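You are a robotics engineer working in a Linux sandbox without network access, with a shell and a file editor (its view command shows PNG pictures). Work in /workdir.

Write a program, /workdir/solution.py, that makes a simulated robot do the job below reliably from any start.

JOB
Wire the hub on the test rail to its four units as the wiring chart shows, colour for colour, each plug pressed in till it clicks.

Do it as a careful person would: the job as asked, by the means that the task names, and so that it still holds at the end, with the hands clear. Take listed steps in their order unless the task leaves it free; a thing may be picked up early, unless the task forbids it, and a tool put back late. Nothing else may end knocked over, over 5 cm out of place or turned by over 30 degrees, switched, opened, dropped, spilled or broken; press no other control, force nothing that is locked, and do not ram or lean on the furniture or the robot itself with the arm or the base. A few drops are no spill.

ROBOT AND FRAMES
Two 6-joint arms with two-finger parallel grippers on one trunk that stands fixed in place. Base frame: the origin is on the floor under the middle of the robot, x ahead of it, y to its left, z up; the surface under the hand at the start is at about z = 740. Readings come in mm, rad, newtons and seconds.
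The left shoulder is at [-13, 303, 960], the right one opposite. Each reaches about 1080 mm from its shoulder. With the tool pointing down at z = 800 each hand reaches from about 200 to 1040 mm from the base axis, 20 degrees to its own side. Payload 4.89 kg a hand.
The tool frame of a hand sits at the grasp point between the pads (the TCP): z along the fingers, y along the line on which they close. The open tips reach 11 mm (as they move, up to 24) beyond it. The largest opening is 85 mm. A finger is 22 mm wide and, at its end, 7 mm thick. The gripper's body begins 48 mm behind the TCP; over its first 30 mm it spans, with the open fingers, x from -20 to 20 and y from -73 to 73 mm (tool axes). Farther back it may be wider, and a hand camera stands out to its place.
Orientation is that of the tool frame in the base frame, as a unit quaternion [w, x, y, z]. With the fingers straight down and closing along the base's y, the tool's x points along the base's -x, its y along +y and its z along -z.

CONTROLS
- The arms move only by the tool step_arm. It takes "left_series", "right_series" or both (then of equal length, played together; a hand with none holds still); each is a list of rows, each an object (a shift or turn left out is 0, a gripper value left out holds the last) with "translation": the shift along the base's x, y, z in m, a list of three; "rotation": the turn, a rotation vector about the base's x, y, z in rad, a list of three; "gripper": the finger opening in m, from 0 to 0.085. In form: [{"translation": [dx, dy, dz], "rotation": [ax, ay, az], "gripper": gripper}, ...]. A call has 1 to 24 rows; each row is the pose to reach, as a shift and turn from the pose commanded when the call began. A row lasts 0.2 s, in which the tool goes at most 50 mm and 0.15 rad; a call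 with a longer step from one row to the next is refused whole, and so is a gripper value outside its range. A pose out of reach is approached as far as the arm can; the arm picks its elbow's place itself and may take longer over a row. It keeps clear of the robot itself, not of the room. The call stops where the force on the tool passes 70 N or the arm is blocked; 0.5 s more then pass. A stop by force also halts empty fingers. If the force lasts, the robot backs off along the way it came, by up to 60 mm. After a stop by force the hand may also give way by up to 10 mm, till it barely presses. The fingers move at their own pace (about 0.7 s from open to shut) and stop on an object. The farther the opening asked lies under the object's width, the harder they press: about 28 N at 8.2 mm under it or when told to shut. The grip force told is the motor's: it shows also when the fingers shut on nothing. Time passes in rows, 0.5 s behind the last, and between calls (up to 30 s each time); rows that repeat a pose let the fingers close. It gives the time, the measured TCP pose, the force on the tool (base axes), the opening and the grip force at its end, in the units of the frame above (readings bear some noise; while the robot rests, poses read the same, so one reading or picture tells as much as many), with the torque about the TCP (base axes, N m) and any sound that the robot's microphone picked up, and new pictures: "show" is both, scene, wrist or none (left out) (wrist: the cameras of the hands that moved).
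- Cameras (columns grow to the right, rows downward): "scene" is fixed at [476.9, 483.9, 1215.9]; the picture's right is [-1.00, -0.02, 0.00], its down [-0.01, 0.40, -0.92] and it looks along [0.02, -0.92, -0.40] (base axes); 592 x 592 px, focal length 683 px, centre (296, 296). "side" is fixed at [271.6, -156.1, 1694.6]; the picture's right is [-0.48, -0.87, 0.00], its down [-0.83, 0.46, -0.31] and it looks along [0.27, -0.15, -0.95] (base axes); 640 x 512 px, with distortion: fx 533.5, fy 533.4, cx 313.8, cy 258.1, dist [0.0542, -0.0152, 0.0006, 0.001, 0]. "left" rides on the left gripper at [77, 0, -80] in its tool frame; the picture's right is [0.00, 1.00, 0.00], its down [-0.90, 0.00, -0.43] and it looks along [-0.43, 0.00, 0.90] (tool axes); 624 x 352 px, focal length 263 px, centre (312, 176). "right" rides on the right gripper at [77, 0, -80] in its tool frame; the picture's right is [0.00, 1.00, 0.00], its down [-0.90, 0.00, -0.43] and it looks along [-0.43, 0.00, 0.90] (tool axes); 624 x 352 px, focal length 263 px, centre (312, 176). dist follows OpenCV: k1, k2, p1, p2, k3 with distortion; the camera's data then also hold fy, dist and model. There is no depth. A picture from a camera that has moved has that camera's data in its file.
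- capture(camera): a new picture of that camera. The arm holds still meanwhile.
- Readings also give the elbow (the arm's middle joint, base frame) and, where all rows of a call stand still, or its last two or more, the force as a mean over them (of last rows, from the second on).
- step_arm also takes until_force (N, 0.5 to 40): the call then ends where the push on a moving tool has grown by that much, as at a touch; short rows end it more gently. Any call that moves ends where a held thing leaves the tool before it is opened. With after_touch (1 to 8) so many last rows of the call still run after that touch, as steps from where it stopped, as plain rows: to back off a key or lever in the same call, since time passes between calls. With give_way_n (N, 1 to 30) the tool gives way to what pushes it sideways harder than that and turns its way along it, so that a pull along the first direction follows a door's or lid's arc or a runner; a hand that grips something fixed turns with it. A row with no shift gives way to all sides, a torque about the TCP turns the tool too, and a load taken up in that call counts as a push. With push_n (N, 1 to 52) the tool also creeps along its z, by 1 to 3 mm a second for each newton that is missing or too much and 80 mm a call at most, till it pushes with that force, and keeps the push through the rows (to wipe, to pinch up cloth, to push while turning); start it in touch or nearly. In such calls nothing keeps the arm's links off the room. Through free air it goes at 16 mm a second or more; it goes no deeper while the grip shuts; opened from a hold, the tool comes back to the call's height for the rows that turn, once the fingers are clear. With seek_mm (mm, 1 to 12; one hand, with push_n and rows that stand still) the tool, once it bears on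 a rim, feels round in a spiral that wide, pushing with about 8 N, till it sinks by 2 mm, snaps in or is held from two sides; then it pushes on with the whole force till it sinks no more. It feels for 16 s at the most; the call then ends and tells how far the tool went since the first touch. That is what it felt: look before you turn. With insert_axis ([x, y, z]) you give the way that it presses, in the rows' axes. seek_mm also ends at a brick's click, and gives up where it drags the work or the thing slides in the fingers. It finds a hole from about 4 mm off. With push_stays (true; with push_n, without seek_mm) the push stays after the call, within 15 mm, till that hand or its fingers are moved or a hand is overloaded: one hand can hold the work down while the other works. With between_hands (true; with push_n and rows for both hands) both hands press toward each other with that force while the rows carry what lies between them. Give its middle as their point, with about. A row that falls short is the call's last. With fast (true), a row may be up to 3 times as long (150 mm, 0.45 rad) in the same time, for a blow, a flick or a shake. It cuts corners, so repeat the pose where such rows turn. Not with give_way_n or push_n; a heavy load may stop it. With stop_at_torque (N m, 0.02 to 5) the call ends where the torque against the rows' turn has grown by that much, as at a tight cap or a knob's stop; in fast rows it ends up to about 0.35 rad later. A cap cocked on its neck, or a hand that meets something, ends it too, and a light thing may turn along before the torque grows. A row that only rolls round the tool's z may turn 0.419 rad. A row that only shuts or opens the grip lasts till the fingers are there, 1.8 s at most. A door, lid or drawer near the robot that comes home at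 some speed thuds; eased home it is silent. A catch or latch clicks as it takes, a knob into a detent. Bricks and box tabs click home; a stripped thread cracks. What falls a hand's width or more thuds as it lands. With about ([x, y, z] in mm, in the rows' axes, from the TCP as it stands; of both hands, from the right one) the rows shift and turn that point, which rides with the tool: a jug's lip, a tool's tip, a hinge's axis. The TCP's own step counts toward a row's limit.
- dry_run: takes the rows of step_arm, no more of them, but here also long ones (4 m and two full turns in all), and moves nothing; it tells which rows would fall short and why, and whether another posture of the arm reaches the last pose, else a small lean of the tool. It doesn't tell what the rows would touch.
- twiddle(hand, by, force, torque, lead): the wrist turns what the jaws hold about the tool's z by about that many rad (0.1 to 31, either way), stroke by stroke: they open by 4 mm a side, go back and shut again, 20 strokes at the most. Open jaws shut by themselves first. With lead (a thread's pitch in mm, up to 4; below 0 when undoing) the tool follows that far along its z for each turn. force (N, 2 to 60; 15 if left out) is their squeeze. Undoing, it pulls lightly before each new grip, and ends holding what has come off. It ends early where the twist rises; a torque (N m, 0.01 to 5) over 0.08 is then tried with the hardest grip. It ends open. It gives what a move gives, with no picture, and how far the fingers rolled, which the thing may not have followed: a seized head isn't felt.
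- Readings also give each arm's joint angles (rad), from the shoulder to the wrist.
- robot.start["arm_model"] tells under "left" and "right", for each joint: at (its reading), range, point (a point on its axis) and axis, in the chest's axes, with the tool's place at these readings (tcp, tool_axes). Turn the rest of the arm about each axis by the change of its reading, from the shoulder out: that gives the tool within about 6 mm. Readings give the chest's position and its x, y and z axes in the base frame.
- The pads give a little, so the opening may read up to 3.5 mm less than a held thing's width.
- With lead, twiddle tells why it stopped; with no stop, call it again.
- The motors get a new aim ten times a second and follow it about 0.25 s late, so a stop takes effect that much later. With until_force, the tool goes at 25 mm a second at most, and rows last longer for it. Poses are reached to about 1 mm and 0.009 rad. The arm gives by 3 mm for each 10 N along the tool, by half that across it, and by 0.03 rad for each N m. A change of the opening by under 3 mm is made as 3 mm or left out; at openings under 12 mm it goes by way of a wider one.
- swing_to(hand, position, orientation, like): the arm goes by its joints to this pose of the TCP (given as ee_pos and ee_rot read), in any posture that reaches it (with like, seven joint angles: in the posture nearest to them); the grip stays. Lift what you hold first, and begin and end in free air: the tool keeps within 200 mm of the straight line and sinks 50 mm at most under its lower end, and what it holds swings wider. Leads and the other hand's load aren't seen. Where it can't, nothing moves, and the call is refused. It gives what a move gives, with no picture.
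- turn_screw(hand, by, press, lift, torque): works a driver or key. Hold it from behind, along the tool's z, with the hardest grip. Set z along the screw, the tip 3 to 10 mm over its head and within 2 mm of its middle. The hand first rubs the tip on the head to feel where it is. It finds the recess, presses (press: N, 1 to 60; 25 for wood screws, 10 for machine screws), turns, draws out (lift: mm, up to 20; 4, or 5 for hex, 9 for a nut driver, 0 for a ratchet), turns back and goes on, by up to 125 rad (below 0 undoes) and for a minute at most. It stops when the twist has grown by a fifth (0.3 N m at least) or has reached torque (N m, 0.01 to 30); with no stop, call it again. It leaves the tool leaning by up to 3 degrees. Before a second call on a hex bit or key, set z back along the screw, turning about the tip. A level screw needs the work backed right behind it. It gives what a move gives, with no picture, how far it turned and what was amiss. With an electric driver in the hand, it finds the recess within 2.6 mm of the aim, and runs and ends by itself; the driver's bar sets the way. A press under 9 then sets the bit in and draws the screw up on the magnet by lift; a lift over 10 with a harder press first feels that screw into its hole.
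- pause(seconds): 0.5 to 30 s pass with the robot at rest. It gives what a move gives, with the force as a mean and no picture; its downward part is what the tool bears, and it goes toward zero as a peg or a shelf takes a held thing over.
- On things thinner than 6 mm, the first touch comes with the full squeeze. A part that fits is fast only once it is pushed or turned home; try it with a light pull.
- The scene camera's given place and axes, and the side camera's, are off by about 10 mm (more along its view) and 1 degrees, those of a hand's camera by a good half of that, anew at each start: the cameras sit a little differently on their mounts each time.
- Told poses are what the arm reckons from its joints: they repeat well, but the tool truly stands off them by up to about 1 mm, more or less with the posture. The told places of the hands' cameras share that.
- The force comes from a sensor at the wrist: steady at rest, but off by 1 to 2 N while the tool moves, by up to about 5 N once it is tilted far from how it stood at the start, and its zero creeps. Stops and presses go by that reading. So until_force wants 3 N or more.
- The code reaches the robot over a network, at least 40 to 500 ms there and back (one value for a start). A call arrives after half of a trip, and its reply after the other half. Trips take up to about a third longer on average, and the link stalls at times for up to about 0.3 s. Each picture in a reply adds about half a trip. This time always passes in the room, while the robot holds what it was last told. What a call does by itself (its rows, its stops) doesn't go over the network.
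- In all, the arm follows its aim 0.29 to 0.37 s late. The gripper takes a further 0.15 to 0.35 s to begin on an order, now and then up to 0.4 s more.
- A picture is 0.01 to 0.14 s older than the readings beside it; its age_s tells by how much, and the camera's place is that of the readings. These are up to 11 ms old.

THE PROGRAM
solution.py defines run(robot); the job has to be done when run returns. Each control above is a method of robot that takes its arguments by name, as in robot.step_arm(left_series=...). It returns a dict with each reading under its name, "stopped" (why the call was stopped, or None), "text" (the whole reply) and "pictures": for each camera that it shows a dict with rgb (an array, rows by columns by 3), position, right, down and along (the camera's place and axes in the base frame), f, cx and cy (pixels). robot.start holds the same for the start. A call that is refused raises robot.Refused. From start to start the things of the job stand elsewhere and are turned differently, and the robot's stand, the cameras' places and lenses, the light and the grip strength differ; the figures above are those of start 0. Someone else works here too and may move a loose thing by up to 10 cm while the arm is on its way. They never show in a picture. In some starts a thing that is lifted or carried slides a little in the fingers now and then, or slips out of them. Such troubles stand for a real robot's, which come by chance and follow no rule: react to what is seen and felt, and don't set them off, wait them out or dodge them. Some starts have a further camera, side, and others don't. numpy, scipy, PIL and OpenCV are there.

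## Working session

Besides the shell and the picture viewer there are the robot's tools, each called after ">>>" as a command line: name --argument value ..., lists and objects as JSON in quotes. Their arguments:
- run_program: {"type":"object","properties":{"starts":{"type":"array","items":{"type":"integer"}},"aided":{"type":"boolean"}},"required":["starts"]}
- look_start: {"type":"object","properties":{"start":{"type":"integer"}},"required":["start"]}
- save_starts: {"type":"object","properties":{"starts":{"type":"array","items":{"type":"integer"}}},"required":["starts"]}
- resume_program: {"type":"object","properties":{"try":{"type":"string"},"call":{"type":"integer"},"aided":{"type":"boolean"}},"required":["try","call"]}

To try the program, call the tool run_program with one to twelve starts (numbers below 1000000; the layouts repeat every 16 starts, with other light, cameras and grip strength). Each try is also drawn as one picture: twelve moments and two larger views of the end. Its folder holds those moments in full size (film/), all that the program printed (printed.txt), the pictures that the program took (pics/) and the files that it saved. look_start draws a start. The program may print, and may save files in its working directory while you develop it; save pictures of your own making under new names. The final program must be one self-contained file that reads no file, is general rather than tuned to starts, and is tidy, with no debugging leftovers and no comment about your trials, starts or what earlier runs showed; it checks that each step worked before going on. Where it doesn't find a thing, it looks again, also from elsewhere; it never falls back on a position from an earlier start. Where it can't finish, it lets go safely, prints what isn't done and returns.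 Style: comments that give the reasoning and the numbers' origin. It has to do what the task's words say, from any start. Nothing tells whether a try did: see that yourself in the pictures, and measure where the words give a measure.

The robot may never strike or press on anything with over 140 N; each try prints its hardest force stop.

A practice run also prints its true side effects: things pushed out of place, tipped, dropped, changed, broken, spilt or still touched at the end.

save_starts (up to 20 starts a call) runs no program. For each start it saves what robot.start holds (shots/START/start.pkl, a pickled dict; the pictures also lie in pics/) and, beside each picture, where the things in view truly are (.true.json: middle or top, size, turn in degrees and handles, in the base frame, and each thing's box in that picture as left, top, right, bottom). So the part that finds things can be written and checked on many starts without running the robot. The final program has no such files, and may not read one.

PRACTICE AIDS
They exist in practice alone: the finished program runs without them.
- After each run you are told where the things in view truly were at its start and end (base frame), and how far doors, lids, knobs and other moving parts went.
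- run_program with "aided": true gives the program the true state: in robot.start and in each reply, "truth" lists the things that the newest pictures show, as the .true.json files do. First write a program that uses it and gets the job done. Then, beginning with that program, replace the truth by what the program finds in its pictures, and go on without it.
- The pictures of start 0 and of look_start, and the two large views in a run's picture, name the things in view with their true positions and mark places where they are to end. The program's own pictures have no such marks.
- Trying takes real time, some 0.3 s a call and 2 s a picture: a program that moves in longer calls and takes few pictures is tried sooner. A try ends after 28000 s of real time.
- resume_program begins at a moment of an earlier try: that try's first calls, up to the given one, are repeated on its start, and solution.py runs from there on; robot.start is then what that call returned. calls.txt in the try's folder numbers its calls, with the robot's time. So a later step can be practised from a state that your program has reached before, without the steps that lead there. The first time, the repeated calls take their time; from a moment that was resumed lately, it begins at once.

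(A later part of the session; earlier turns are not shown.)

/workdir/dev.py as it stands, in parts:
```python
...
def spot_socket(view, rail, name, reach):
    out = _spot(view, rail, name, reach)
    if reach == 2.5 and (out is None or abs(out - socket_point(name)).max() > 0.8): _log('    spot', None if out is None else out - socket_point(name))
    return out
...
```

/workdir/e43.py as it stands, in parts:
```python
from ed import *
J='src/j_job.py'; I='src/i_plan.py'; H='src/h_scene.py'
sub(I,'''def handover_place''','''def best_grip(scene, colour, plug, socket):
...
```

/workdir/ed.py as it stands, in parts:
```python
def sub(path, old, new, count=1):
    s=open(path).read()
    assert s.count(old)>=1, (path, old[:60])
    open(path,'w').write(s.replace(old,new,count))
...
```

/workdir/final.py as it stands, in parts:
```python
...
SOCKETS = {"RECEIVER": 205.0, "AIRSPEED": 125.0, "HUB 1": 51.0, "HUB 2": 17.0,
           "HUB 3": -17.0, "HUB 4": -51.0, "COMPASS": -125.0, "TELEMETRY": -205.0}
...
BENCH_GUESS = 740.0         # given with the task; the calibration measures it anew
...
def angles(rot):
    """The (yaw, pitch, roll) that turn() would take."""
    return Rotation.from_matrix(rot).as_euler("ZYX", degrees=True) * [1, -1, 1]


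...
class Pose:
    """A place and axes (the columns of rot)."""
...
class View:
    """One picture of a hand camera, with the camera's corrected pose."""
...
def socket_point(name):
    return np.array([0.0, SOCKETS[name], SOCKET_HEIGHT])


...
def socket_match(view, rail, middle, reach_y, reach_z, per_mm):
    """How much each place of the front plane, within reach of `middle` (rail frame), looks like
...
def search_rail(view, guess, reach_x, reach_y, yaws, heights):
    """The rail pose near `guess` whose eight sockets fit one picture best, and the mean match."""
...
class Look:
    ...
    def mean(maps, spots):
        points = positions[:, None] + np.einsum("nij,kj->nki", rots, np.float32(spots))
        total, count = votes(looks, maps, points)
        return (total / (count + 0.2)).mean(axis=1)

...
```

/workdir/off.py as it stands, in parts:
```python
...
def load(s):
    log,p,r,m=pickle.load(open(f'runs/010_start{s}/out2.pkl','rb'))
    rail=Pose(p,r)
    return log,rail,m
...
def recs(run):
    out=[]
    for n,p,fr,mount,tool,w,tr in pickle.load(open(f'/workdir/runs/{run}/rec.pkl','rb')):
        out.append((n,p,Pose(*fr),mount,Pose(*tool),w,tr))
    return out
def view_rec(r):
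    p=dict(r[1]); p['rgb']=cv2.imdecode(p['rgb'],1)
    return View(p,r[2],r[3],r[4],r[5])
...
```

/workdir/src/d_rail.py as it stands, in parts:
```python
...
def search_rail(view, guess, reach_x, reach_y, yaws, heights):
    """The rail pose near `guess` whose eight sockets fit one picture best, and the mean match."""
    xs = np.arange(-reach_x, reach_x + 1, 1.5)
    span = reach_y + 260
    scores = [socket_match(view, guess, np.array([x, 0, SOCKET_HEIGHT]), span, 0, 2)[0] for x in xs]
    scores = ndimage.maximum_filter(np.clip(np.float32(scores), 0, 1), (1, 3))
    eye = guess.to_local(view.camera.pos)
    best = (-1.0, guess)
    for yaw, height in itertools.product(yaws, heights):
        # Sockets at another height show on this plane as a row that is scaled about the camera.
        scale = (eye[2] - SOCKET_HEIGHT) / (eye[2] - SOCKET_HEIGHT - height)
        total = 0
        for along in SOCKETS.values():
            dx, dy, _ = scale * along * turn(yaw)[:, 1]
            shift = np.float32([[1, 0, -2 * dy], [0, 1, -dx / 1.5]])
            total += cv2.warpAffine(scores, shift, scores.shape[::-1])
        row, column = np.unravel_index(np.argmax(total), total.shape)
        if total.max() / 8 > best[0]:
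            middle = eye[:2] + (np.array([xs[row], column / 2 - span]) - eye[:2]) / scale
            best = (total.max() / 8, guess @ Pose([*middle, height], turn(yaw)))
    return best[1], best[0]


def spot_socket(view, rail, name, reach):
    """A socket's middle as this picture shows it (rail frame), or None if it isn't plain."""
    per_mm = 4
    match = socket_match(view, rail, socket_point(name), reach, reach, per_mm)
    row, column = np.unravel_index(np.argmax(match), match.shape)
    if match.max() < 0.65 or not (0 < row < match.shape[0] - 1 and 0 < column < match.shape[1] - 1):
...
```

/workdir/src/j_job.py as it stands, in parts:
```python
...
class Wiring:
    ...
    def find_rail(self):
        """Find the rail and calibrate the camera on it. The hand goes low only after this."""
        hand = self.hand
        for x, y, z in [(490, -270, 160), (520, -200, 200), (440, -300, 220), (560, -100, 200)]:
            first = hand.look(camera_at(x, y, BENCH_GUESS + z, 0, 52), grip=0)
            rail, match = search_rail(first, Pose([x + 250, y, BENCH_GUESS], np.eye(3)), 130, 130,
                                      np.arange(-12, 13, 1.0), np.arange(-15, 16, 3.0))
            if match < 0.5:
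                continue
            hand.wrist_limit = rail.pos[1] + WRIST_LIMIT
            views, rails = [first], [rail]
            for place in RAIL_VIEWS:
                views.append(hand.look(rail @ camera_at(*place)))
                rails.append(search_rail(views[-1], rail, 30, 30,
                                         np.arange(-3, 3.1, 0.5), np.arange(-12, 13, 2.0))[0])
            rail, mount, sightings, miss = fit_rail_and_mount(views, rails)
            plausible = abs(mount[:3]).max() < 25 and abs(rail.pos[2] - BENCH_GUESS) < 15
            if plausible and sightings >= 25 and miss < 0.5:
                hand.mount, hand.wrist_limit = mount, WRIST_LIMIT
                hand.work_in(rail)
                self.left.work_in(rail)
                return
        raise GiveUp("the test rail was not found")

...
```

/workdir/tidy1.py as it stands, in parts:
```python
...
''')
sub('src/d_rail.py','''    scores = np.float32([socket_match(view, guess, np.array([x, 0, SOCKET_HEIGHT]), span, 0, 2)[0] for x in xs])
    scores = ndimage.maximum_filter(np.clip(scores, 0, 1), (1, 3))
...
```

View /workdir/runs/044_start6/pics/002_right.png

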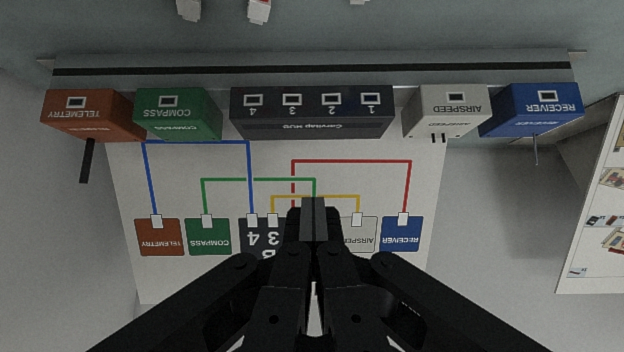

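```bash
cd /workdir && cat off.py && cat dev.py | head -150 && cat runs/044_start6/calls.txt | head -20 && diff <(sed -n '/def find_rail/,/def find_chart/p' runs/044_start6/solution.py) <(sed -n '/def find_rail/,/def find_chart/p' keep/final_035.py)
```

```text
import os; os.environ["OPENBLAS_NUM_THREADS"]="1"; os.environ["OMP_NUM_THREADS"]="1"
import pickle, time, glob
for f in sorted(glob.glob('/workdir/src/[a-p]_*.py')): exec(compile(open(f).read(), f, 'exec'))
def view_of(r, rail, mount):
    w,x,y,z=r['right_ee_rot']
    tool=rail.inverse()@Pose(r['right_ee_pos'],Rotation.from_quat([x,y,z,w]).as_matrix())
    return View(r['pictures']['right'],rail,mount,tool,r['right_grip_width'])
def load(s):
    log,p,r,m=pickle.load(open(f'runs/010_start{s}/out2.pkl','rb'))
    rail=Pose(p,r)
    return log,rail,m
def truth(log,rail):
    T={}
    for l in log:
        for t in l.get('truth',[]):
            if 'lead plug' in t['name']: T[(t['name'].split()[0],tuple(t['centre']))]=(t['name'].split()[0],rail.to_local(t['centre']),t['yaw']+90,t['tilt'],t['foot_top_z'])
    return list(T.values())
def recs(run):
    out=[]
    for n,p,fr,mount,tool,w,tr in pickle.load(open(f'/workdir/runs/{run}/rec.pkl','rb')):
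        out.append((n,p,Pose(*fr),mount,Pose(*tool),w,tr))
    return out
def view_rec(r):
    p=dict(r[1]); p['rgb']=cv2.imdecode(p['rgb'],1)
    return View(p,r[2],r[3],r[4],r[5])
def overlay(v,plug,scale=8,half=42):
    c=v.project(plug.to_world([2,0,0])).astype(int); x0,y0=c-half
    im=cv2.resize(np.uint8(v.rgb[y0:y0+2*half,x0:x0+2*half]),None,fx=scale,fy=scale,interpolation=cv2.INTER_CUBIC)
    for a,b,y,z in PLUG_PARTS[1:]:
        P=((v.project(plug.to_world(box_corners((a,-y,-z),(b,y,z))))-[x0,y0]+0.5)*scale).astype(int)
        for i,j in [(1,3),(3,7),(7,5),(5,1),(0,1),(2,3),(0,2)]: cv2.line(im,tuple(P[i].tolist()),tuple(P[j].tolist()),(255,0,255),1)
    return im[...,::-1]


# ======================= DEV ONLY =======================
import pickle as _pk, time as _tm, traceback as _tb
_LOG = open('log.txt', 'w')
_REC = []
ROUNDS = 45
def _fmt(x):
    if isinstance(x, Pose): return '<%s|%s>' % (','.join('%.1f' % v for v in x.pos), ','.join('%.0f' % v for v in angles(x.rot if x.rot[2, 2] > -0.3 else x.rot @ TOOL_DOWN)))
    if isinstance(x, Grip): return 'G(%.1f %s%s)' % (x.cost, _fmt(x.tool), ' EDGE' * x.on_edge)
    if isinstance(x, (tuple, list)): return '[' + ' '.join(_fmt(v) for v in x) + ']'
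    if isinstance(x, np.ndarray): return str(np.round(x, 1).tolist())
    if isinstance(x, (float, np.floating)): return '%.2f' % x
    if isinstance(x, (Scene, Look, View)): return ''
    return str(x)
def _log(*a):
    _LOG.write(' '.join(_fmt(v) for v in a) + '\n'); _LOG.flush()
_G = [0]; _N = [0]; _FEED = None
_move = Hand.move
def _dmove(self, *t, **k):
    if not hasattr(self.robot, '_wrapped'):
        f = self.robot.step_arm
        def g(**kw):
            _N[0] += 1
            r = f(**kw)
            _G[0] = max(_G[0], r.get('right_gripper_force', 0))
            bad = [k for k in r if 'leant' in k]
            if bad: _log('  !!', _N[0], bad); print('LEANT', bad)
            return r
        self.robot.step_arm = g; self.robot._wrapped = 1
    ok = _move(self, *t, **k)
    r = self.reply
    if k.get('rest') == 3 and _FEED is not None: _FEED.append((self.pose.pos, self.force))
    elif (not ok and (k.get('step') != 0.8 or np.linalg.norm(t[-1].pos - self.aim.pos) > 5.5)) or r.get('heard') or k.get('rest') == 7:
        _log('    call' + (' L' if self.side == 'left' else ''), _N[0], 't', r['time_s'], self.pose, 'w', self.width, 'F', self.force, (r['stopped'] or ('' if ok else 'SHORT'))[:70].replace('stopped in row', '').replace('(right hand)', ''), r.get('heard') or '')
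    return ok
Hand.move = _dmove
def _wrap(name):
    f = getattr(Wiring, name)
    def g(self, *a):
        _log(' >' + name, _N[0], *a)
        out = f(self, *a)
        if out is not None and out is not True: _log(' <' + name, out)
        return out
    setattr(Wiring, name, g)
for _n in ('free_plug', 'wire', 'lay_anew', 'regrip', 'take_over', 'put_down'): _wrap(_n)
_over = Wiring.go_over
def _dover(self, grip, d):
    if d == 12: _log(' >drag', _N[0], grip)
    return _over(self, grip, d)
Wiring.go_over = _dover
_can = Hand.can_go
def _dcan(self, *t):
    out = _can(self, *t); _N[0] += 1
    if not out: _log('  =cannot', _N[0], t)
    return out
Hand.can_go = _dcan
def _wrapout(name):
    f = getattr(Wiring, name)
    def g(self, *a):
        out = f(self, *a)
        _log('  =' + name, _N[0], out)
        return out
    setattr(Wiring, name, g)
for _n in ('line_up', 'carry', 'pick_plug'): _wrapout(_n)
_press = Wiring.press_home
def _dpress(self, home):
    global _FEED
    _FEED = []
    out = _press(self, home)
    z = _FEED[0][1]
    _log('  =press', _N[0], 'CLICK' if out else 'miss', ' '.join('%.1f:%.0f' % (p[0] - home.pos[0], z[0] - f[0]) for p, f in _FEED if z[0] - f[0] > 2), 'yz', (_FEED[-1][0] - home.pos)[1:], (_FEED[-1][1] - z)[1:], 'w', self.hand.width)
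    _FEED = None
    return out
Wiring.press_home = _dpress
def _wrapfn(name, show):
    f = globals()[name]
    def g(*a):
        out = f(*a)
        _log('   ', name, show(out))
        return out
    globals()[name] = g
_wrapfn('fit_rail_and_mount', lambda o: (o[0], o[1][:3], o[1][3:] * 1000, o[2], o[3])); _wrapfn('read_chart', lambda o: o)
_spot = spot_socket
def spot_socket(view, rail, name, reach):
    out = _spot(view, rail, name, reach)
    if reach == 2.5 and (out is None or abs(out - socket_point(name)).max() > 0.8): _log('    spot', None if out is None else out - socket_point(name))
    return out
_look = Hand.look
def _dlook(self, *t, **k):
    v = _look(self, *t, **k)
    p = dict(self.reply['pictures']['right']); p['rgb'] = cv2.imencode('.png', np.asarray(p['rgb']))[1]
    v.number = len(_REC)
    _REC.append((_N[0], p, (self.frame.pos, self.frame.rot), self.mount, (self.pose.pos, self.pose.rot), self.width, self.reply.get('truth')))
    return v
Hand.look = _dlook
_HOME = []
_survey = Wiring.survey
def _dsurvey(self):
    t = _tm.process_time()
    before = dict(self.seated); first = len(_REC); _HOME.clear()
    s = _survey(self)
    _log('SURVEY call', _N[0], 'looks', first, 't', self.hand.reply['time_s'], 'cpu %.0f' % (_tm.process_time() - t), 'seated', len(s.seated),
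         'LOST' if len(before) > len(s.seated) else '', '')
    _log('  ', *[(c[0], s.loose[c]) for c in COLOURS if s.ends_left(c)])
    return s
Wiring.survey = _dsurvey
_run = run
def run(robot):
    t = _tm.time()
    try:
        _run(robot)
    except Exception:
        _log(_tb.format_exc()); print(_tb.format_exc()[-600:])
    import resource
    _log('END real', _tm.time() - t, 'MB', resource.getrusage(0).ru_maxrss // 1024, 'grip', _G)
    _pk.dump(_REC, open('rec.pkl', 'wb'))
1 2.8 s step_arm
2 5.8 s step_arm
3 10.9 s step_arm
4 16.1 s step_arm
5 21.7 s step_arm
6 26.9 s step_arm
7 28.3 s step_arm
8 29.9 s step_arm
21d20
<                 self.left.work_in(rail)
```

```bash
cd /workdir && cat > t60.py <<'E'
exec(open('off.py').read())
R=recs('044_start6')
print(len(R))
for r,(x,y,z) in zip(R,[(490, -270, 160), (520, -200, 200), (440, -300, 220), (560, -100, 200)]):
    v=view_rec(r)
    rail,m=search_rail(v,Pose([x+250,y,740],np.eye(3)),130,130,np.arange(-12,13,1.),np.arange(-15,16,3.))
    print(r[0],rail.pos.round(1),angles(rail.rot).round(1),round(float(m),3), v.rgb.mean().round(), v.focal)
E
python t60.py | tail; cat runs/044_start6/pics/002_right.json; cat runs/042_start6/pics/002_right.json; ls runs/042_start6/pics | head -20; head -5 runs/042_start6/log.txt
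```

```text
4
2 [ 698.2 -271.1  731. ] [ 1. -0.  0.] 0.39 83.0 263.2
3 [ 698.3 -270.6  731. ] [ 0. -0.  0.] 0.428 95.0 263.2
4 [ 697.7 -270.5  731. ] [ 0. -0.  0.] 0.495 93.0 263.2
5 [741.8 -72.9 752. ] [ 0. -0.  0.] 0.267 103.0 263.2
{"position": [490.3, -269.7, 900.8], "right": [0.0042, 1.0, 0.0046], "down": [0.2203, -0.0054, 0.9754], "along": [0.9755, -0.0031, -0.2203], "f": 263.2, "cx": 312.0, "cy": 176.0, "age_s": 0.109}{"position": [490.3, -269.7, 900.8], "right": [0.0042, 1.0, 0.0046], "down": [0.2203, -0.0054, 0.9754], "along": [0.9755, -0.0031, -0.2203], "f": 263.2, "cx": 312.0, "cy": 176.0, "age_s": 0.109}000_left.json
000_left.png
000_right.json
000_right.png
000_scene.json
000_scene.png
000_side.json
000_side.png
002_right.json
002_right.png
004_right.json
004_right.png
005_right.json
005_right.png
007_right.json
007_right.png
009_right.json
009_right.png
010_right.json
010_right.png
    fit_rail_and_mount [<687.1,-269.1,739.9|0,-0,0> [-0.3, 5.3, -12.8] [-3.7, 2.3, 7.4] 50 0.12]
    read_chart {'red': ['RECEIVER', 'HUB 2'], 'yellow': ['AIRSPEED', 'HUB 3'], 'green': ['HUB 1', 'COMPASS'], 'blue': ['HUB 4', 'TELEMETRY']}
SURVEY call 19 looks 10 t 57.50 cpu 6 seated 0  
   [r [<-51.3,-87.1,5.0|-21,-0,0> <-47.8,-37.4,5.0|-21,-0,0>]] [y [<-102.0,162.2,5.0|-10,-0,0> <-93.6,209.4,5.0|-10,-0,0>]] [g [<-136.6,-162.4,5.0|19,-0,0> <-152.5,-117.0,5.0|19,-0,0>]] [b [<-64.5,34.8,6.2|-3,-7,-1> <-91.9,83.0,9.1|53,5,81>]]
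 >drag 20 G(1.1 <-253.7,211.6,26.6|83,30,0>)
```

```bash
cd /workdir && cat > t60.py <<'E'
exec(open('off.py').read())
import json
from PIL import Image
def first_view(d):
    j=json.load(open(d+'/pics/002_right.json')); j['rgb']=np.asarray(Image.open(d+'/pics/002_right.png').convert('RGB'))
    return View(j,Pose(np.zeros(3),np.eye(3)),np.zeros(6),None,0)
seen=set()
for d in sorted(glob.glob('runs/0[2-4]*_start*')):
    s=d.split('start')[1]
    if (s in seen and s!='6') or not os.path.exists(d+'/pics/002_right.json'): continue
    seen.add(s)
    v=first_view(d)
    if abs(v.told.pos-[490,-270,900]).max()>5: continue
    rail,m=search_rail(v,Pose([740,-270,740],np.eye(3)),130,130,np.arange(-12,13,1.),np.arange(-15,16,3.))
    print(d[5:],rail.pos.round(),angles(rail.rot)[0].round(),round(float(m),2),end=' | ')
E
time python t60.py | tail
```

```text
020_start1 [ 682. -274.  740.] -1.0 0.6 | 020_start12 [ 732. -265.  746.] 1.0 0.69 | 020_start14 [ 687. -271.  743.] 0.0 0.86 | 020_start2 [ 684. -273.  737.] 0.0 0.61 | 020_start4 [ 686. -272.  737.] 0.0 0.57 | 020_start5 [ 688. -264.  740.] -1.0 0.62 | 022_start10 [ 694. -270.  740.] 1.0 0.55 | 022_start11 [ 682. -274.  743.] 0.0 0.71 | 022_start13 [ 698. -273.  740.] 0.0 0.62 | 022_start15 [ 694. -275.  740.] 0.0 0.74 | 022_start6 [ 700. -271.  731.] 1.0 0.4 | 022_start7 [ 729. -275.  746.] 1.0 0.76 | 022_start8 [ 681. -276.  743.] 0.0 0.78 | 022_start9 [ 775. -274.  740.] -2.0 0.66 | 024_start6 [ 698. -271.  731.] 1.0 0.39 | 025_start32 [ 675. -267.  743.] 1.0 0.59 | 025_start33 [ 695. -269.  746.] 0.0 0.9 | 025_start34 [ 687. -269.  746.] 1.0 0.74 | 025_start35 [ 787. -266.  749.] -1.0 0.83 | 025_start36 [ 686. -272.  734.] 1.0 0.52 | 025_start37 [ 694. -266.  740.] 0.0 0.62 | 025_start41 [ 787. -269.  740.] 1.0 0.67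 | 025_start42 [ 692. -263.  746.] 0.0 0.84 | 025_start43 [ 680. -271.  740.] 0.0 0.62 | 025_start44 [ 738. -267.  737.] 0.0 0.73 | 025_start46 [ 678. -270.  737.] 0.0 0.69 | 025_start47 [ 687. -267.  743.] 0.0 0.65 | 026_start38 [ 691. -270.  746.] 0.0 0.68 | 028_start48 [ 687. -271.  737.] 0.0 0.72 | 028_start49 [ 684. -270.  746.] 0.0 0.87 | 028_start50 [ 700. -277.  737.] 0.0 0.6 | 028_start51 [ 793. -269.  740.] 0.0 0.7 | 028_start52 [ 682. -272.  740.] 0.0 0.67 | 028_start53 [ 696. -272.  740.] 0.0 0.64 | 028_start55 [ 741. -273.  737.] 1.0 0.68 | 029_start100 [ 688. -265.  743.] 0.0 0.79 | 029_start101 [ 684. -268.  743.] -1.0 0.65 | 029_start102 [ 687. -266.  743.] 1.0 0.73 | 029_start103 [ 734. -266.  746.] 0.0 0.76 | 029_start104 [ 704. -258.  734.] 0.0 0.51 | 029_start105 [ 770. -275.  743.] 2.0 0.56 | 029_start106 [ 686. -274.  731.] 0.0 0.48 | 029_start107 [ 684. -271.  740.] 0.0 0.72 | 030_start6 [ 698. -271.  731.] 1.0 0.39 | 035_start108 [ 733. -266.  740.] -1.0 0.52 | 035_start109 [ 694. -274.  740.] -1.0 0.64 | 035_start110 [ 680. -265.  740.] 1.0 0.68 | 035_start111 [ 693. -268.  743.] 1.0 0.69 | 035_start112 [ 690. -280.  746.] 0.0 0.76 | 035_start113 [ 678. -269.  740.] -1.0 0.63 | 035_start114 [ 684. -275.  740.] 0.0 0.83 | 035_start115 [ 786. -273.  746.] 1.0 0.68 | 037_start118 [ 687. -270.  743.] -1.0 0.67 | 037_start134 [ 685. -279.  740.] 0.0 0.81 | 037_start150 [ 692. -274.  740.] 0.0 0.71 | 037_start166 [ 691. -268.  740.] 0.0 0.82 | 039_start182 [ 681. -267.  737.] 0.0 0.59 | 039_start198 [ 693. -267.  743.] 0.0 0.85 | 042_start6 [ 698. -271.  731.] 1.0 0.39 | 044_start6 [ 698. -271.  731.] 1.0 0.39 | 
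real	1m31.861s
user	2m28.866s
sys	0m6.823s
```

```bash
cd /workdir && grep -h fit_rail runs/0[2-4]*/log.txt | awk '{print $(NF-1), $NF}' | sort | uniq -c | sort -k2n | tr '\n' ';' | head -c 1500; cat > t60.py <<'E'
exec(open('off.py').read())
import json
from PIL import Image
def first_view(d):
    j=json.load(open(d+'/pics/002_right.json')); j['rgb']=np.asarray(Image.open(d+'/pics/002_right.png').convert('RGB'))
    return View(j,Pose(np.zeros(3),np.eye(3)),np.zeros(6),None,0)
seen=set()
def near(v,rail):
    return np.array([socket_match(v,rail,socket_point(n),4,4,2).max() for n in SOCKETS])
for d in sorted(glob.glob('runs/0[2-4]*_start*')):
    s=d.split('start')[1]
    if s in seen or not os.path.exists(d+'/pics/002_right.json'): continue
    seen.add(s)
    v=first_view(d)
    if abs(v.told.pos-[490,-270,900]).max()>5: continue
    out=[]
    for g in ([740,-270,740],[740,-70,740],[500+430,-270,740]):
        rail,m=search_rail(v,Pose(g,np.eye(3)),130,130,np.arange(-12,13,1.),np.arange(-15,16,3.))
        out.append('%.2f/%.2f/%d'%(m,near(v,rail).mean(),sum(spot_socket(v,rail,n,4) is not None for n in SOCKETS)))
    print(s,*out,end=' | ')
E
time python t60.py | tail
```

```text
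      1 46 0.08];      1 47 0.11];      1 47 0.12];      1 47 0.19];      2 47 0.06];      2 47 0.10];      3 47 0.07];      3 47 0.13];      5 47 0.08];      1 48 0.12];      3 48 0.10];      1 49 0.07];      1 49 0.13];      1 49 0.14];      1 49 0.16];      1 49 0.17];      2 49 0.10];      3 49 0.09];      1 50 0.16];      2 50 0.06];      2 50 0.07];      2 50 0.12];      4 50 0.13];      5 50 0.08];      5 50 0.10];      5 50 0.11];      7 50 0.09];      1 51 0.08];      1 51 0.11];      1 51 0.12];      1 51 0.13];      1 51 0.14];      1 51 0.15];1 0.60/0.81/8 0.60/0.81/8 0.29/0.32/2 | 12 0.69/0.78/7 0.65/0.84/8 0.26/0.37/1 | 14 0.86/0.85/8 0.78/0.85/8 0.22/0.20/0 | 2 0.61/0.82/8 0.54/0.86/8 0.27/0.32/3 | 4 0.57/0.80/8 0.53/0.80/8 0.27/0.29/2 | 5 0.62/0.77/7 0.60/0.69/7 0.27/0.28/1 | 10 0.55/0.83/8 0.51/0.78/7 0.25/0.31/2 | 11 0.71/0.77/8 0.61/0.79/8 0.21/0.25/1 | 13 0.62/0.82/8 0.57/0.80/8 0.23/0.24/0 | 15 0.74/0.85/8 0.68/0.87/8 0.24/0.27/2 | 6 0.40/0.85/7 0.40/0.85/7 0.29/0.34/3 | 7 0.76/0.83/8 0.67/0.83/8 0.27/0.36/1 | 8 0.78/0.80/8 0.69/0.80/8 0.21/0.22/0 | 9 0.66/0.82/8 0.64/0.81/8 0.29/0.38/0 | 32 0.59/0.78/7 0.56/0.75/7 0.30/0.32/3 | 33 0.90/0.82/8 0.79/0.82/8 0.23/0.27/1 | 34 0.74/0.82/7 0.64/0.82/7 0.24/0.27/1 | 35 0.83/0.81/8 0.74/0.84/8 0.82/0.83/8 | 36 0.52/0.86/8 0.52/0.86/8 0.28/0.35/3 | 37 0.62/0.82/8 0.62/0.82/8 0.28/0.30/3 | 41 0.67/0.87/8 0.67/0.87/8 0.28/0.43/0 | 42 0.84/0.82/8 0.78/0.82/8 0.24/0.25/1 | 43 0.62/0.78/8 0.60/0.78/8 0.26/0.30/1 | 44 0.73/0.82/8 0.63/0.82/8 0.23/0.37/1 | 46 0.69/0.85/8 0.63/0.85/8 0.26/0.26/2 | 47 0.65/0.79/7 0.65/0.79/7 0.21/0.22/1 | 38 0.68/0.81/8 0.68/0.81/8 0.24/0.27/2 | 48 0.72/0.82/8 0.64/0.82/8 0.24/0.26/2 | 49 0.87/0.81/8 0.77/0.81/8 0.22/0.24/1 | 50 0.60/0.79/8 0.54/0.82/8 0.28/0.28/2 | 51 0.70/0.84/8 0.65/0.80/8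 0.39/0.44/0 | 52 0.67/0.84/8 0.64/0.85/8 0.27/0.28/3 | 53 0.64/0.80/8 0.60/0.80/8 0.22/0.28/2 | 55 0.68/0.82/8 0.63/0.82/8 0.25/0.34/1 | 100 0.79/0.83/8 0.75/0.83/8 0.32/0.34/2 | 101 0.65/0.76/7 0.65/0.76/7 0.23/0.23/1 | 102 0.73/0.78/8 0.64/0.78/8 0.22/0.24/0 | 103 0.76/0.78/8 0.71/0.78/8 0.25/0.27/1 | 104 0.51/0.84/8 0.51/0.84/8 0.23/0.28/0 | 105 0.56/0.68/6 0.53/0.76/7 0.31/0.48/1 | 106 0.48/0.87/8 0.48/0.87/8 0.29/0.32/2 | 107 0.72/0.84/8 0.67/0.84/8 0.27/0.29/2 | 108 0.52/0.69/7 0.52/0.69/7 0.23/0.34/1 | 109 0.64/0.85/8 0.58/0.85/8 0.25/0.28/2 | 110 0.68/0.86/8 0.62/0.86/8 0.27/0.31/3 | 111 0.69/0.85/8 0.69/0.85/8 0.23/0.29/1 | 112 0.76/0.81/7 0.67/0.86/8 0.23/0.26/1 | 113 0.63/0.84/8 0.60/0.84/8 0.31/0.32/3 | 114 0.83/0.84/8 0.72/0.84/8 0.30/0.33/3 | 115 0.68/0.79/8 0.65/0.83/8 0.68/0.78/8 | 118 0.67/0.77/8 0.66/0.77/8 0.21/0.23/0 | 134 0.81/0.87/8 0.75/0.87/8 0.28/0.30/3 | 150 0.71/0.85/8 0.64/0.85/8 0.26/0.34/3 | 166 0.82/0.84/8 0.73/0.84/8 0.26/0.31/3 | 182 0.59/0.78/8 0.58/0.78/8 0.24/0.27/2 | 198 0.85/0.84/8 0.75/0.84/8 0.21/0.23/1 | 
real	4m13.592s
user	6m50.442s
sys	0m19.893s
```

```bash
cd /workdir && cat ed.py && python - <<'E'
from ed import *
sub('src/d_rail.py','''    """The rail pose near `guess` whose eight sockets fit one picture best, and the mean match."""''','''    """The rail pose near `guess` whose eight sockets fit one picture best."""''')
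sub('src/d_rail.py','''    return best[1], best[0]
''','''    return best[1]


def rail_shows(view, rail):
    """Whether the sockets are there, each within the 4 mm that an uncalibrated camera may be off.
    Sockets match by about 0.8, other things by 0.3."""
    return np.mean([socket_match(view, rail, socket_point(name), 4, 4, 2).max() for name in SOCKETS]) > 0.55
''')
sub('src/j_job.py','''            rail, match = search_rail(first, Pose([x + 250, y, BENCH_GUESS], np.eye(3)), 130, 130,
                                      np.arange(-12, 13, 1.0), np.arange(-15, 16, 3.0))
            if match < 0.5:
''','''            rail = search_rail(first, Pose([x + 250, y, BENCH_GUESS], np.eye(3)), 130, 130,
                               np.arange(-12, 13, 1.0), np.arange(-15, 16, 3.0))
            if not rail_shows(first, rail):
''')
sub('src/j_job.py','''np.arange(-12, 13, 2.0))[0])''','''np.arange(-12, 13, 2.0)))''')
E
python sm.py 044 | cut -c1-900; grep -n "force\|over " runs/044_start102/log.txt | grep -v take_over | head -20
```

```text
def sub(path, old, new, count=1):
    s=open(path).read()
    assert s.count(old)>=1, (path, old[:60])
    open(path,'w').write(s.replace(old,new,count))
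def between(path, start, end, new):
    s=open(path).read()
    i=s.index(start); j=s.index(end,i) if end else len(s)
    open(path,'w').write(s[:i]+new+s[j:])
044_start102 d d d d r>H2! d free:r r>REC(2.9)[carry] r>REC! d g>H1[line] y>AIR! y>H3! free:g g>H1! g>COM!19 free:b free:b Eb>TEL regrip take_overxxxxxx[line] Eb>TEL[pick] lay_anew[pick] lay_anew[pick] lay_anew[pick] lay_anew[pick] lay_anew[pick] Eb>TEL[pick] Eb>TEL[pick] free:b Eb>TEL[pick] Eb>TEL[pick] free:b b>H4[pick] Eb>TEL[pick] lay_anew[pick] lay_anew[pick] lay_anew[pick] lay_anew[pick] lay_anew[pick] Eb>TEL[pick] Eb>TEL[pick] free:b Eb>TEL[pick] Eb>TEL[pick] 1413
044_start118 d d d d r>H2! d r>REC(3.0)! d g>H1! g>COM! y>AIR! y>H3! Eb>TEL(2.6) regrip take_over! free:b b>H4! 720.
044_start134 d d d d y>AIR! y>H3! r>H2! d r>REC! d POP LOST free:r free:r POP LOST d LOST d free:y POP y>H3! g>H1! g>COM! r>H2! free:r Er>REC regrip take_over! free:b free:b lay_anew Eb>TEL regrip take_over! b>H4xx! 1226
044_start150 d d d d r>H2! d r>REC! d POP LOST free:r free:r free:r free:r r>REC[pick] r>REC[pick] free:r r>REC! g>H1! g>COM! y>AIR! y>H3! Eb>TEL regrip take_over[pick] free:b free:b Eb>H4(4.7) regrip take_over! Eb>TEL(2.9) regrip take_over free:b free:b free:b b>TEL(5.8)xxxxxx[line] b>TEL[pick] free:b free:b lay_anew POP LOST Eb>TEL regrip take_overx[line] d Eb>TEL regrip take_over! free:b b>H4! 1596
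044_start166 d d d d y>AIR! y>H3! r>H2! d r>REC! d g>H1! g>COM! Eb>TEL regrip take_over! free:b b>H4! 691.
044_start182 d d d d y>AIR! y>H3! g>H1! g>COM! free:r free:r r>REC! d free:r free:r free:r free:r r>H2! free:b free:b lay_anew free:b b>TEL! b>H4xxxxxxx free:b Eb>H4(2.8) regrip take_over free:b free:b free:b free:b lay_anew POP LOST b>TEL! free:b free:b free:b free:b free:b lay_anew POP LOST b>TELx! b>H4(3.3)! 1498
044_start198 d d d d y>AIR! y>H3! r>H2! d free:r r>REC! d POP LOST r>REC! g>H1! g>COM! free:b b>TEL! free:b POP POP LOST d free:b Eb>H4 regrip take_over Eb>H4 regrip take_over free:b Eb>H4 regrip take_over Eb>H4 regrip take_over free:b free:b lay_anew POP LOST g>COM! g>H1! Eb>TEL regrip take_over! free:b~ free:b~ lay_anew POP LOST free:b free:b lay_anew Eb>TEL(2.6) regrip take_over! free:b LOST g>COM POPxx! free:b POP LOST g>H1! Eb>H4(2.7) regrip take_over free:b free:b Eb>H4 regrip take_over free:b Eb>H4(4.0) regrip take_over 1979
044_start6  33.2
41:    call 178 t 519.00 <-187.6,67.6,99.1|80,24,9> w 14.80 F [0.5, 0.6, 2.9]  20 : the force on the tool changed by as mu 
44:    call 179 t 523.50 <-223.4,0.4,95.3|153,30,18> w 14.80 F [-4.7, 2.8, 0.7]  14 : the force on the tool changed by as mu 
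65:    call 263 t 778.40 <-188.6,-113.6,34.5|-14,2,0> w 14.80 F [-0.2, -0.3, 2.8]  8 : the force on the tool changed by as muc 
124:    call L 504 t 1395.50 <-159.6,-4.5,167.2|43,13,-67> w 22.40 F [1.0, -0.7, -2.1]  6 (left hand): the force on the tool passed its limit a 
125:    call L 505 t 1397.00 <-162.2,44.3,172.2|38,16,-57> w 14.80 F [0.9, 3.6, 0.1]  4 (left hand): the force on the tool passed its limit a 
```

```bash
cd /workdir && sed -n 96,150p runs/044_start102/log.txt | cut -c1-330
```

```text
   [g [<-174.6,-94.8,5.0|-94,-0,0>]] [b [<-178.3,86.8,5.0|11,-0,0> <-182.5,71.1,8.8|26,5,82>]]
 >wire 401  green <-174.6,-94.8,5.0|-94,-0,0> COMPASS G(0.1 <-174.2,-87.5,24.7|-94,2,0>)
    call 410 t 1154.80 <-174.9,-88.0,24.2|-93,2,-0> w 15.20 F [0.1, -0.1, 0.1]  
  =pick_plug 410 <-6.4,0.0,19.4|0,-2,0>
  =carry 412 True
  =line_up 413 [<-6.5,0.1,20.0|0,1,0> <-14.2,-124.9,74.1|0,-1,0>]
  =press 425 CLICK -6.4:3 -5.6:6 -5.3:10 -4.0:10 -3.6:13 -3.1:16 -2.6:19 0.6:15 yz [0.1, -0.3] [-0.7, -1.2] w 14.80
SURVEY call 436 looks 141 t 1213.50 cpu 4 seated 6  
   [b [<-178.6,86.7,5.0|11,-0,0> <-182.7,71.0,9.1|26,5,82>]]
 >free_plug 436  blue <-182.7,71.0,9.1|26,5,82>
 >drag 437 G(0.6 <-221.4,52.0,26.3|26,-15,0>)
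    call 443 t 1233.40 <-221.0,52.4,25.6|26,-15,0> w 2.80 F [-1.7, 0.6, -0.4]  
SURVEY call 456 looks 148 t 1261.70 cpu 4 seated 6  
   [b [<-196.5,75.1,5.0|12,-0,0> <-206.7,49.9,9.8|24,6,73>]]
 >free_plug 456  blue <-206.7,49.9,9.8|24,6,73>
 >drag 457 G(0.5 <-244.6,33.3,26.3|22,-15,0>)
    call 463 t 1281.20 <-244.8,33.1,25.7|22,-15,-0> w 2.80 F [-1.7, 0.9, -0.4]  
SURVEY call 476 looks 155 t 1309.70 cpu 3 seated 6  
   [b [<-202.8,67.2,5.0|19,-0,0> <-205.3,9.2,9.7|16,6,70>]]
 >wire 476  blue <-205.3,9.2,9.7|16,6,70> TELEMETRY G(1.8 <-198.0,11.3,26.6|16,-29,0> EDGE)
    call 484 t 1330.00 <-198.4,10.5,26.0|16,-29,-0> w 10.00 F [-4.3, 1.4, 5.8]  
  =pick_plug 484 <-1.4,1.8,16.8|-0,35,-67>
 >regrip 484  blue TELEMETRY <-1.4,0.0,16.8|0,35,0> <-85.0,-45.0,100.0|-25,-0,0>
    call L 488 t 1351.80 <-127.5,-21.1,107.5|2,38,-39> w 2.80 F [-0.1, 2.6, 1.0]  
 >take_over 491  blue TELEMETRY <-85.0,-45.0,165.0|0,-0,0>
    call 502 t 1391.20 <-94.7,-34.2,181.6|15,1,-36> w 15.60 F [-2.1, 0.8, -2.2]  
  =pick_plug 502 <-6.2,0.4,23.5|0,-3,-13>
 <take_over <-6.2,0.4,23.5|0,-3,-13>
    call L 504 t 1395.50 <-159.6,-4.5,167.2|43,13,-67> w 22.40 F [1.0, -0.7, -2.1]  6 (left hand): the force on the tool passed its limit a 
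    call L 505 t 1397.00 <-162.2,44.3,172.2|38,16,-57> w 14.80 F [0.9, 3.6, 0.1]  4 (left hand): the force on the tool passed its limit a 
 <regrip <-6.2,0.4,23.5|0,-3,-13>
  =carry 508 True
    spot None
  =line_up 509 [<-6.1,0.4,23.3|-0,-2,-13> <-14.9,-200.3,76.8|0,2,-13>]
  =press 527 miss  yz [31.0, 23.8] [0.1, -0.1] w 15.60
    spot None
  =line_up 529 [<-6.1,0.5,23.2|0,-2,-13> <-14.8,-200.4,76.7|0,2,-13>]
  =press 549 miss 1.2:2 1.4:7 1.7:9 1.9:13 yz [32.1, 23.4] [1.5, 1.0] w 15.20
    spot None
  =line_up 551 [<-5.9,0.5,23.1|-0,-2,-13> <-14.6,-200.5,76.7|0,2,-13>]
  =press 570 miss  yz [32.0, 24.1] [0.2, -0.3] w 15.20
    spot None
  =line_up 572 [<-5.9,0.3,23.0|-0,-2,-15> <-14.6,-199.3,76.3|1,2,-15>]
  =press 590 miss  yz [31.2, 24.1] [-0.0, 0.2] w 15.20
    spot None
  =line_up 592 [<-5.8,0.4,22.9|0,-2,-13> <-14.5,-200.4,76.4|0,2,-13>]
  =press 610 miss  yz [31.9, 23.9] [-0.2, 0.1] w 15.20
    spot None
  =line_up 612 [<-5.9,0.3,22.7|-0,-2,-13> <-14.7,-200.4,76.2|0,2,-13>]
  =press 631 miss  yz [31.9, 24.0] [0.2, 0.0] w 15.20
  =line_up 633 [None None]
 >put_down 633 <-34.5,-194.2,99.4|0,2,-13> <-160.0,22.2,96.9|16,-29,0>
SURVEY call 648 looks 174 t 1696.80 cpu 3 seated 6  
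   [b [<-165.6,-1.4,5.0|-22,-0,0> <-168.1,36.7,9.0|20,2,63>]]
 >wire 648  blue <-168.1,36.7,9.0|20,2,63> TELEMETRY G(1.8 <-161.5,43.8,29.7|12,-32,-14> EDGE)
```

```bash
cd /workdir && cat t58.py; ls runs/044_start102/film; sed -n 498,510p runs/044_start102/calls.txt; ls runs/044_start102/pics | awk -F_ '$1>490 && $1<520' | grep png
```

```text
exec(open('t52.py').read().split("def rate")[0])
def chk(railx,y):
    rail=Pose([railx,-270,740],np.eye(3))
    place=Pose([-85,y,100],turn(-25,0,-5)); rot=turn(pitch=45)@TOOL_DOWN
    behind=Pose([-40,0,0]+(12-TIP)*rot[:,2],rot); pinch=place@Pose(np.zeros(3),turn(roll=-25))@behind
    r1=place@Pose([12,0,15],turn(pitch=-35)@TOOL_DOWN); shown=place.pos+65*UP
    l2=Pose(shown,turn(roll=-70))@behind; r2=Pose(shown,turn(roll=0))@Pose([-6,0,20],TOOL_DOWN)
    out=[]
    for name,l,r in [('pre',backed(pinch,100),r1),('pinch',pinch,r1),('back',pinch,backed(r1,45).shifted(100*UP)),('two',l2,r2),('off',backed(l2,140),r2),('up',backed(l2,140).shifted(100*UP),r2),('abort',backed(pinch,140).shifted(100*UP),r1),('low',backed(pinch.shifted([-50,0,-55]),140).shifted(100*UP),camera_at(*BENCH_VIEWS[0]))]:
        ql,el=ik(L,rail@l,np.radians([55,50,0,70,150,120,50])); qr,er=ik(Rm,rail@r,np.radians([0,20,0,80,80,90,0]))
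        bl,Pl=body(L,ql,0); br,Pr=body(Rm,qr,0)
        out.append('%s %d%s(z%d)'%(name,gap(bl,br),'!' if max(el,er)>.5 else '',(bl[:,2]-bl[:,3]).min()-740))
    print(railx,y,*out)
for x in (686,786):
    for y in (-45,65): chk(x,y)
00_0s.png
01_60s.png
02_149s.png
03_242s.png
04_384s.png
05_598s.png
06_918s.png
07_1139s.png
08_1411s.png
09_1735s.png
10_2369s.png
11_2729s.png
498 1383.0 s step_arm
499 1384.5 s step_arm
500 1386.0 s step_arm
501 1388.3 s step_arm
502 1391.2 s step_arm
503 1393.6 s step_arm
504 1395.5 s step_arm
505 1397.0 s step_arm
506 1401.5 s step_arm
507 1411.4 s step_arm
508 1414.4 s step_arm
509 1415.8 s step_arm
510 1418.9 s step_arm
491_right.png
492_right.png
493_right.png
507_right.png
508_right.png
509_right.png
510_right.png
511_right.png
512_right.png
513_right.png
```

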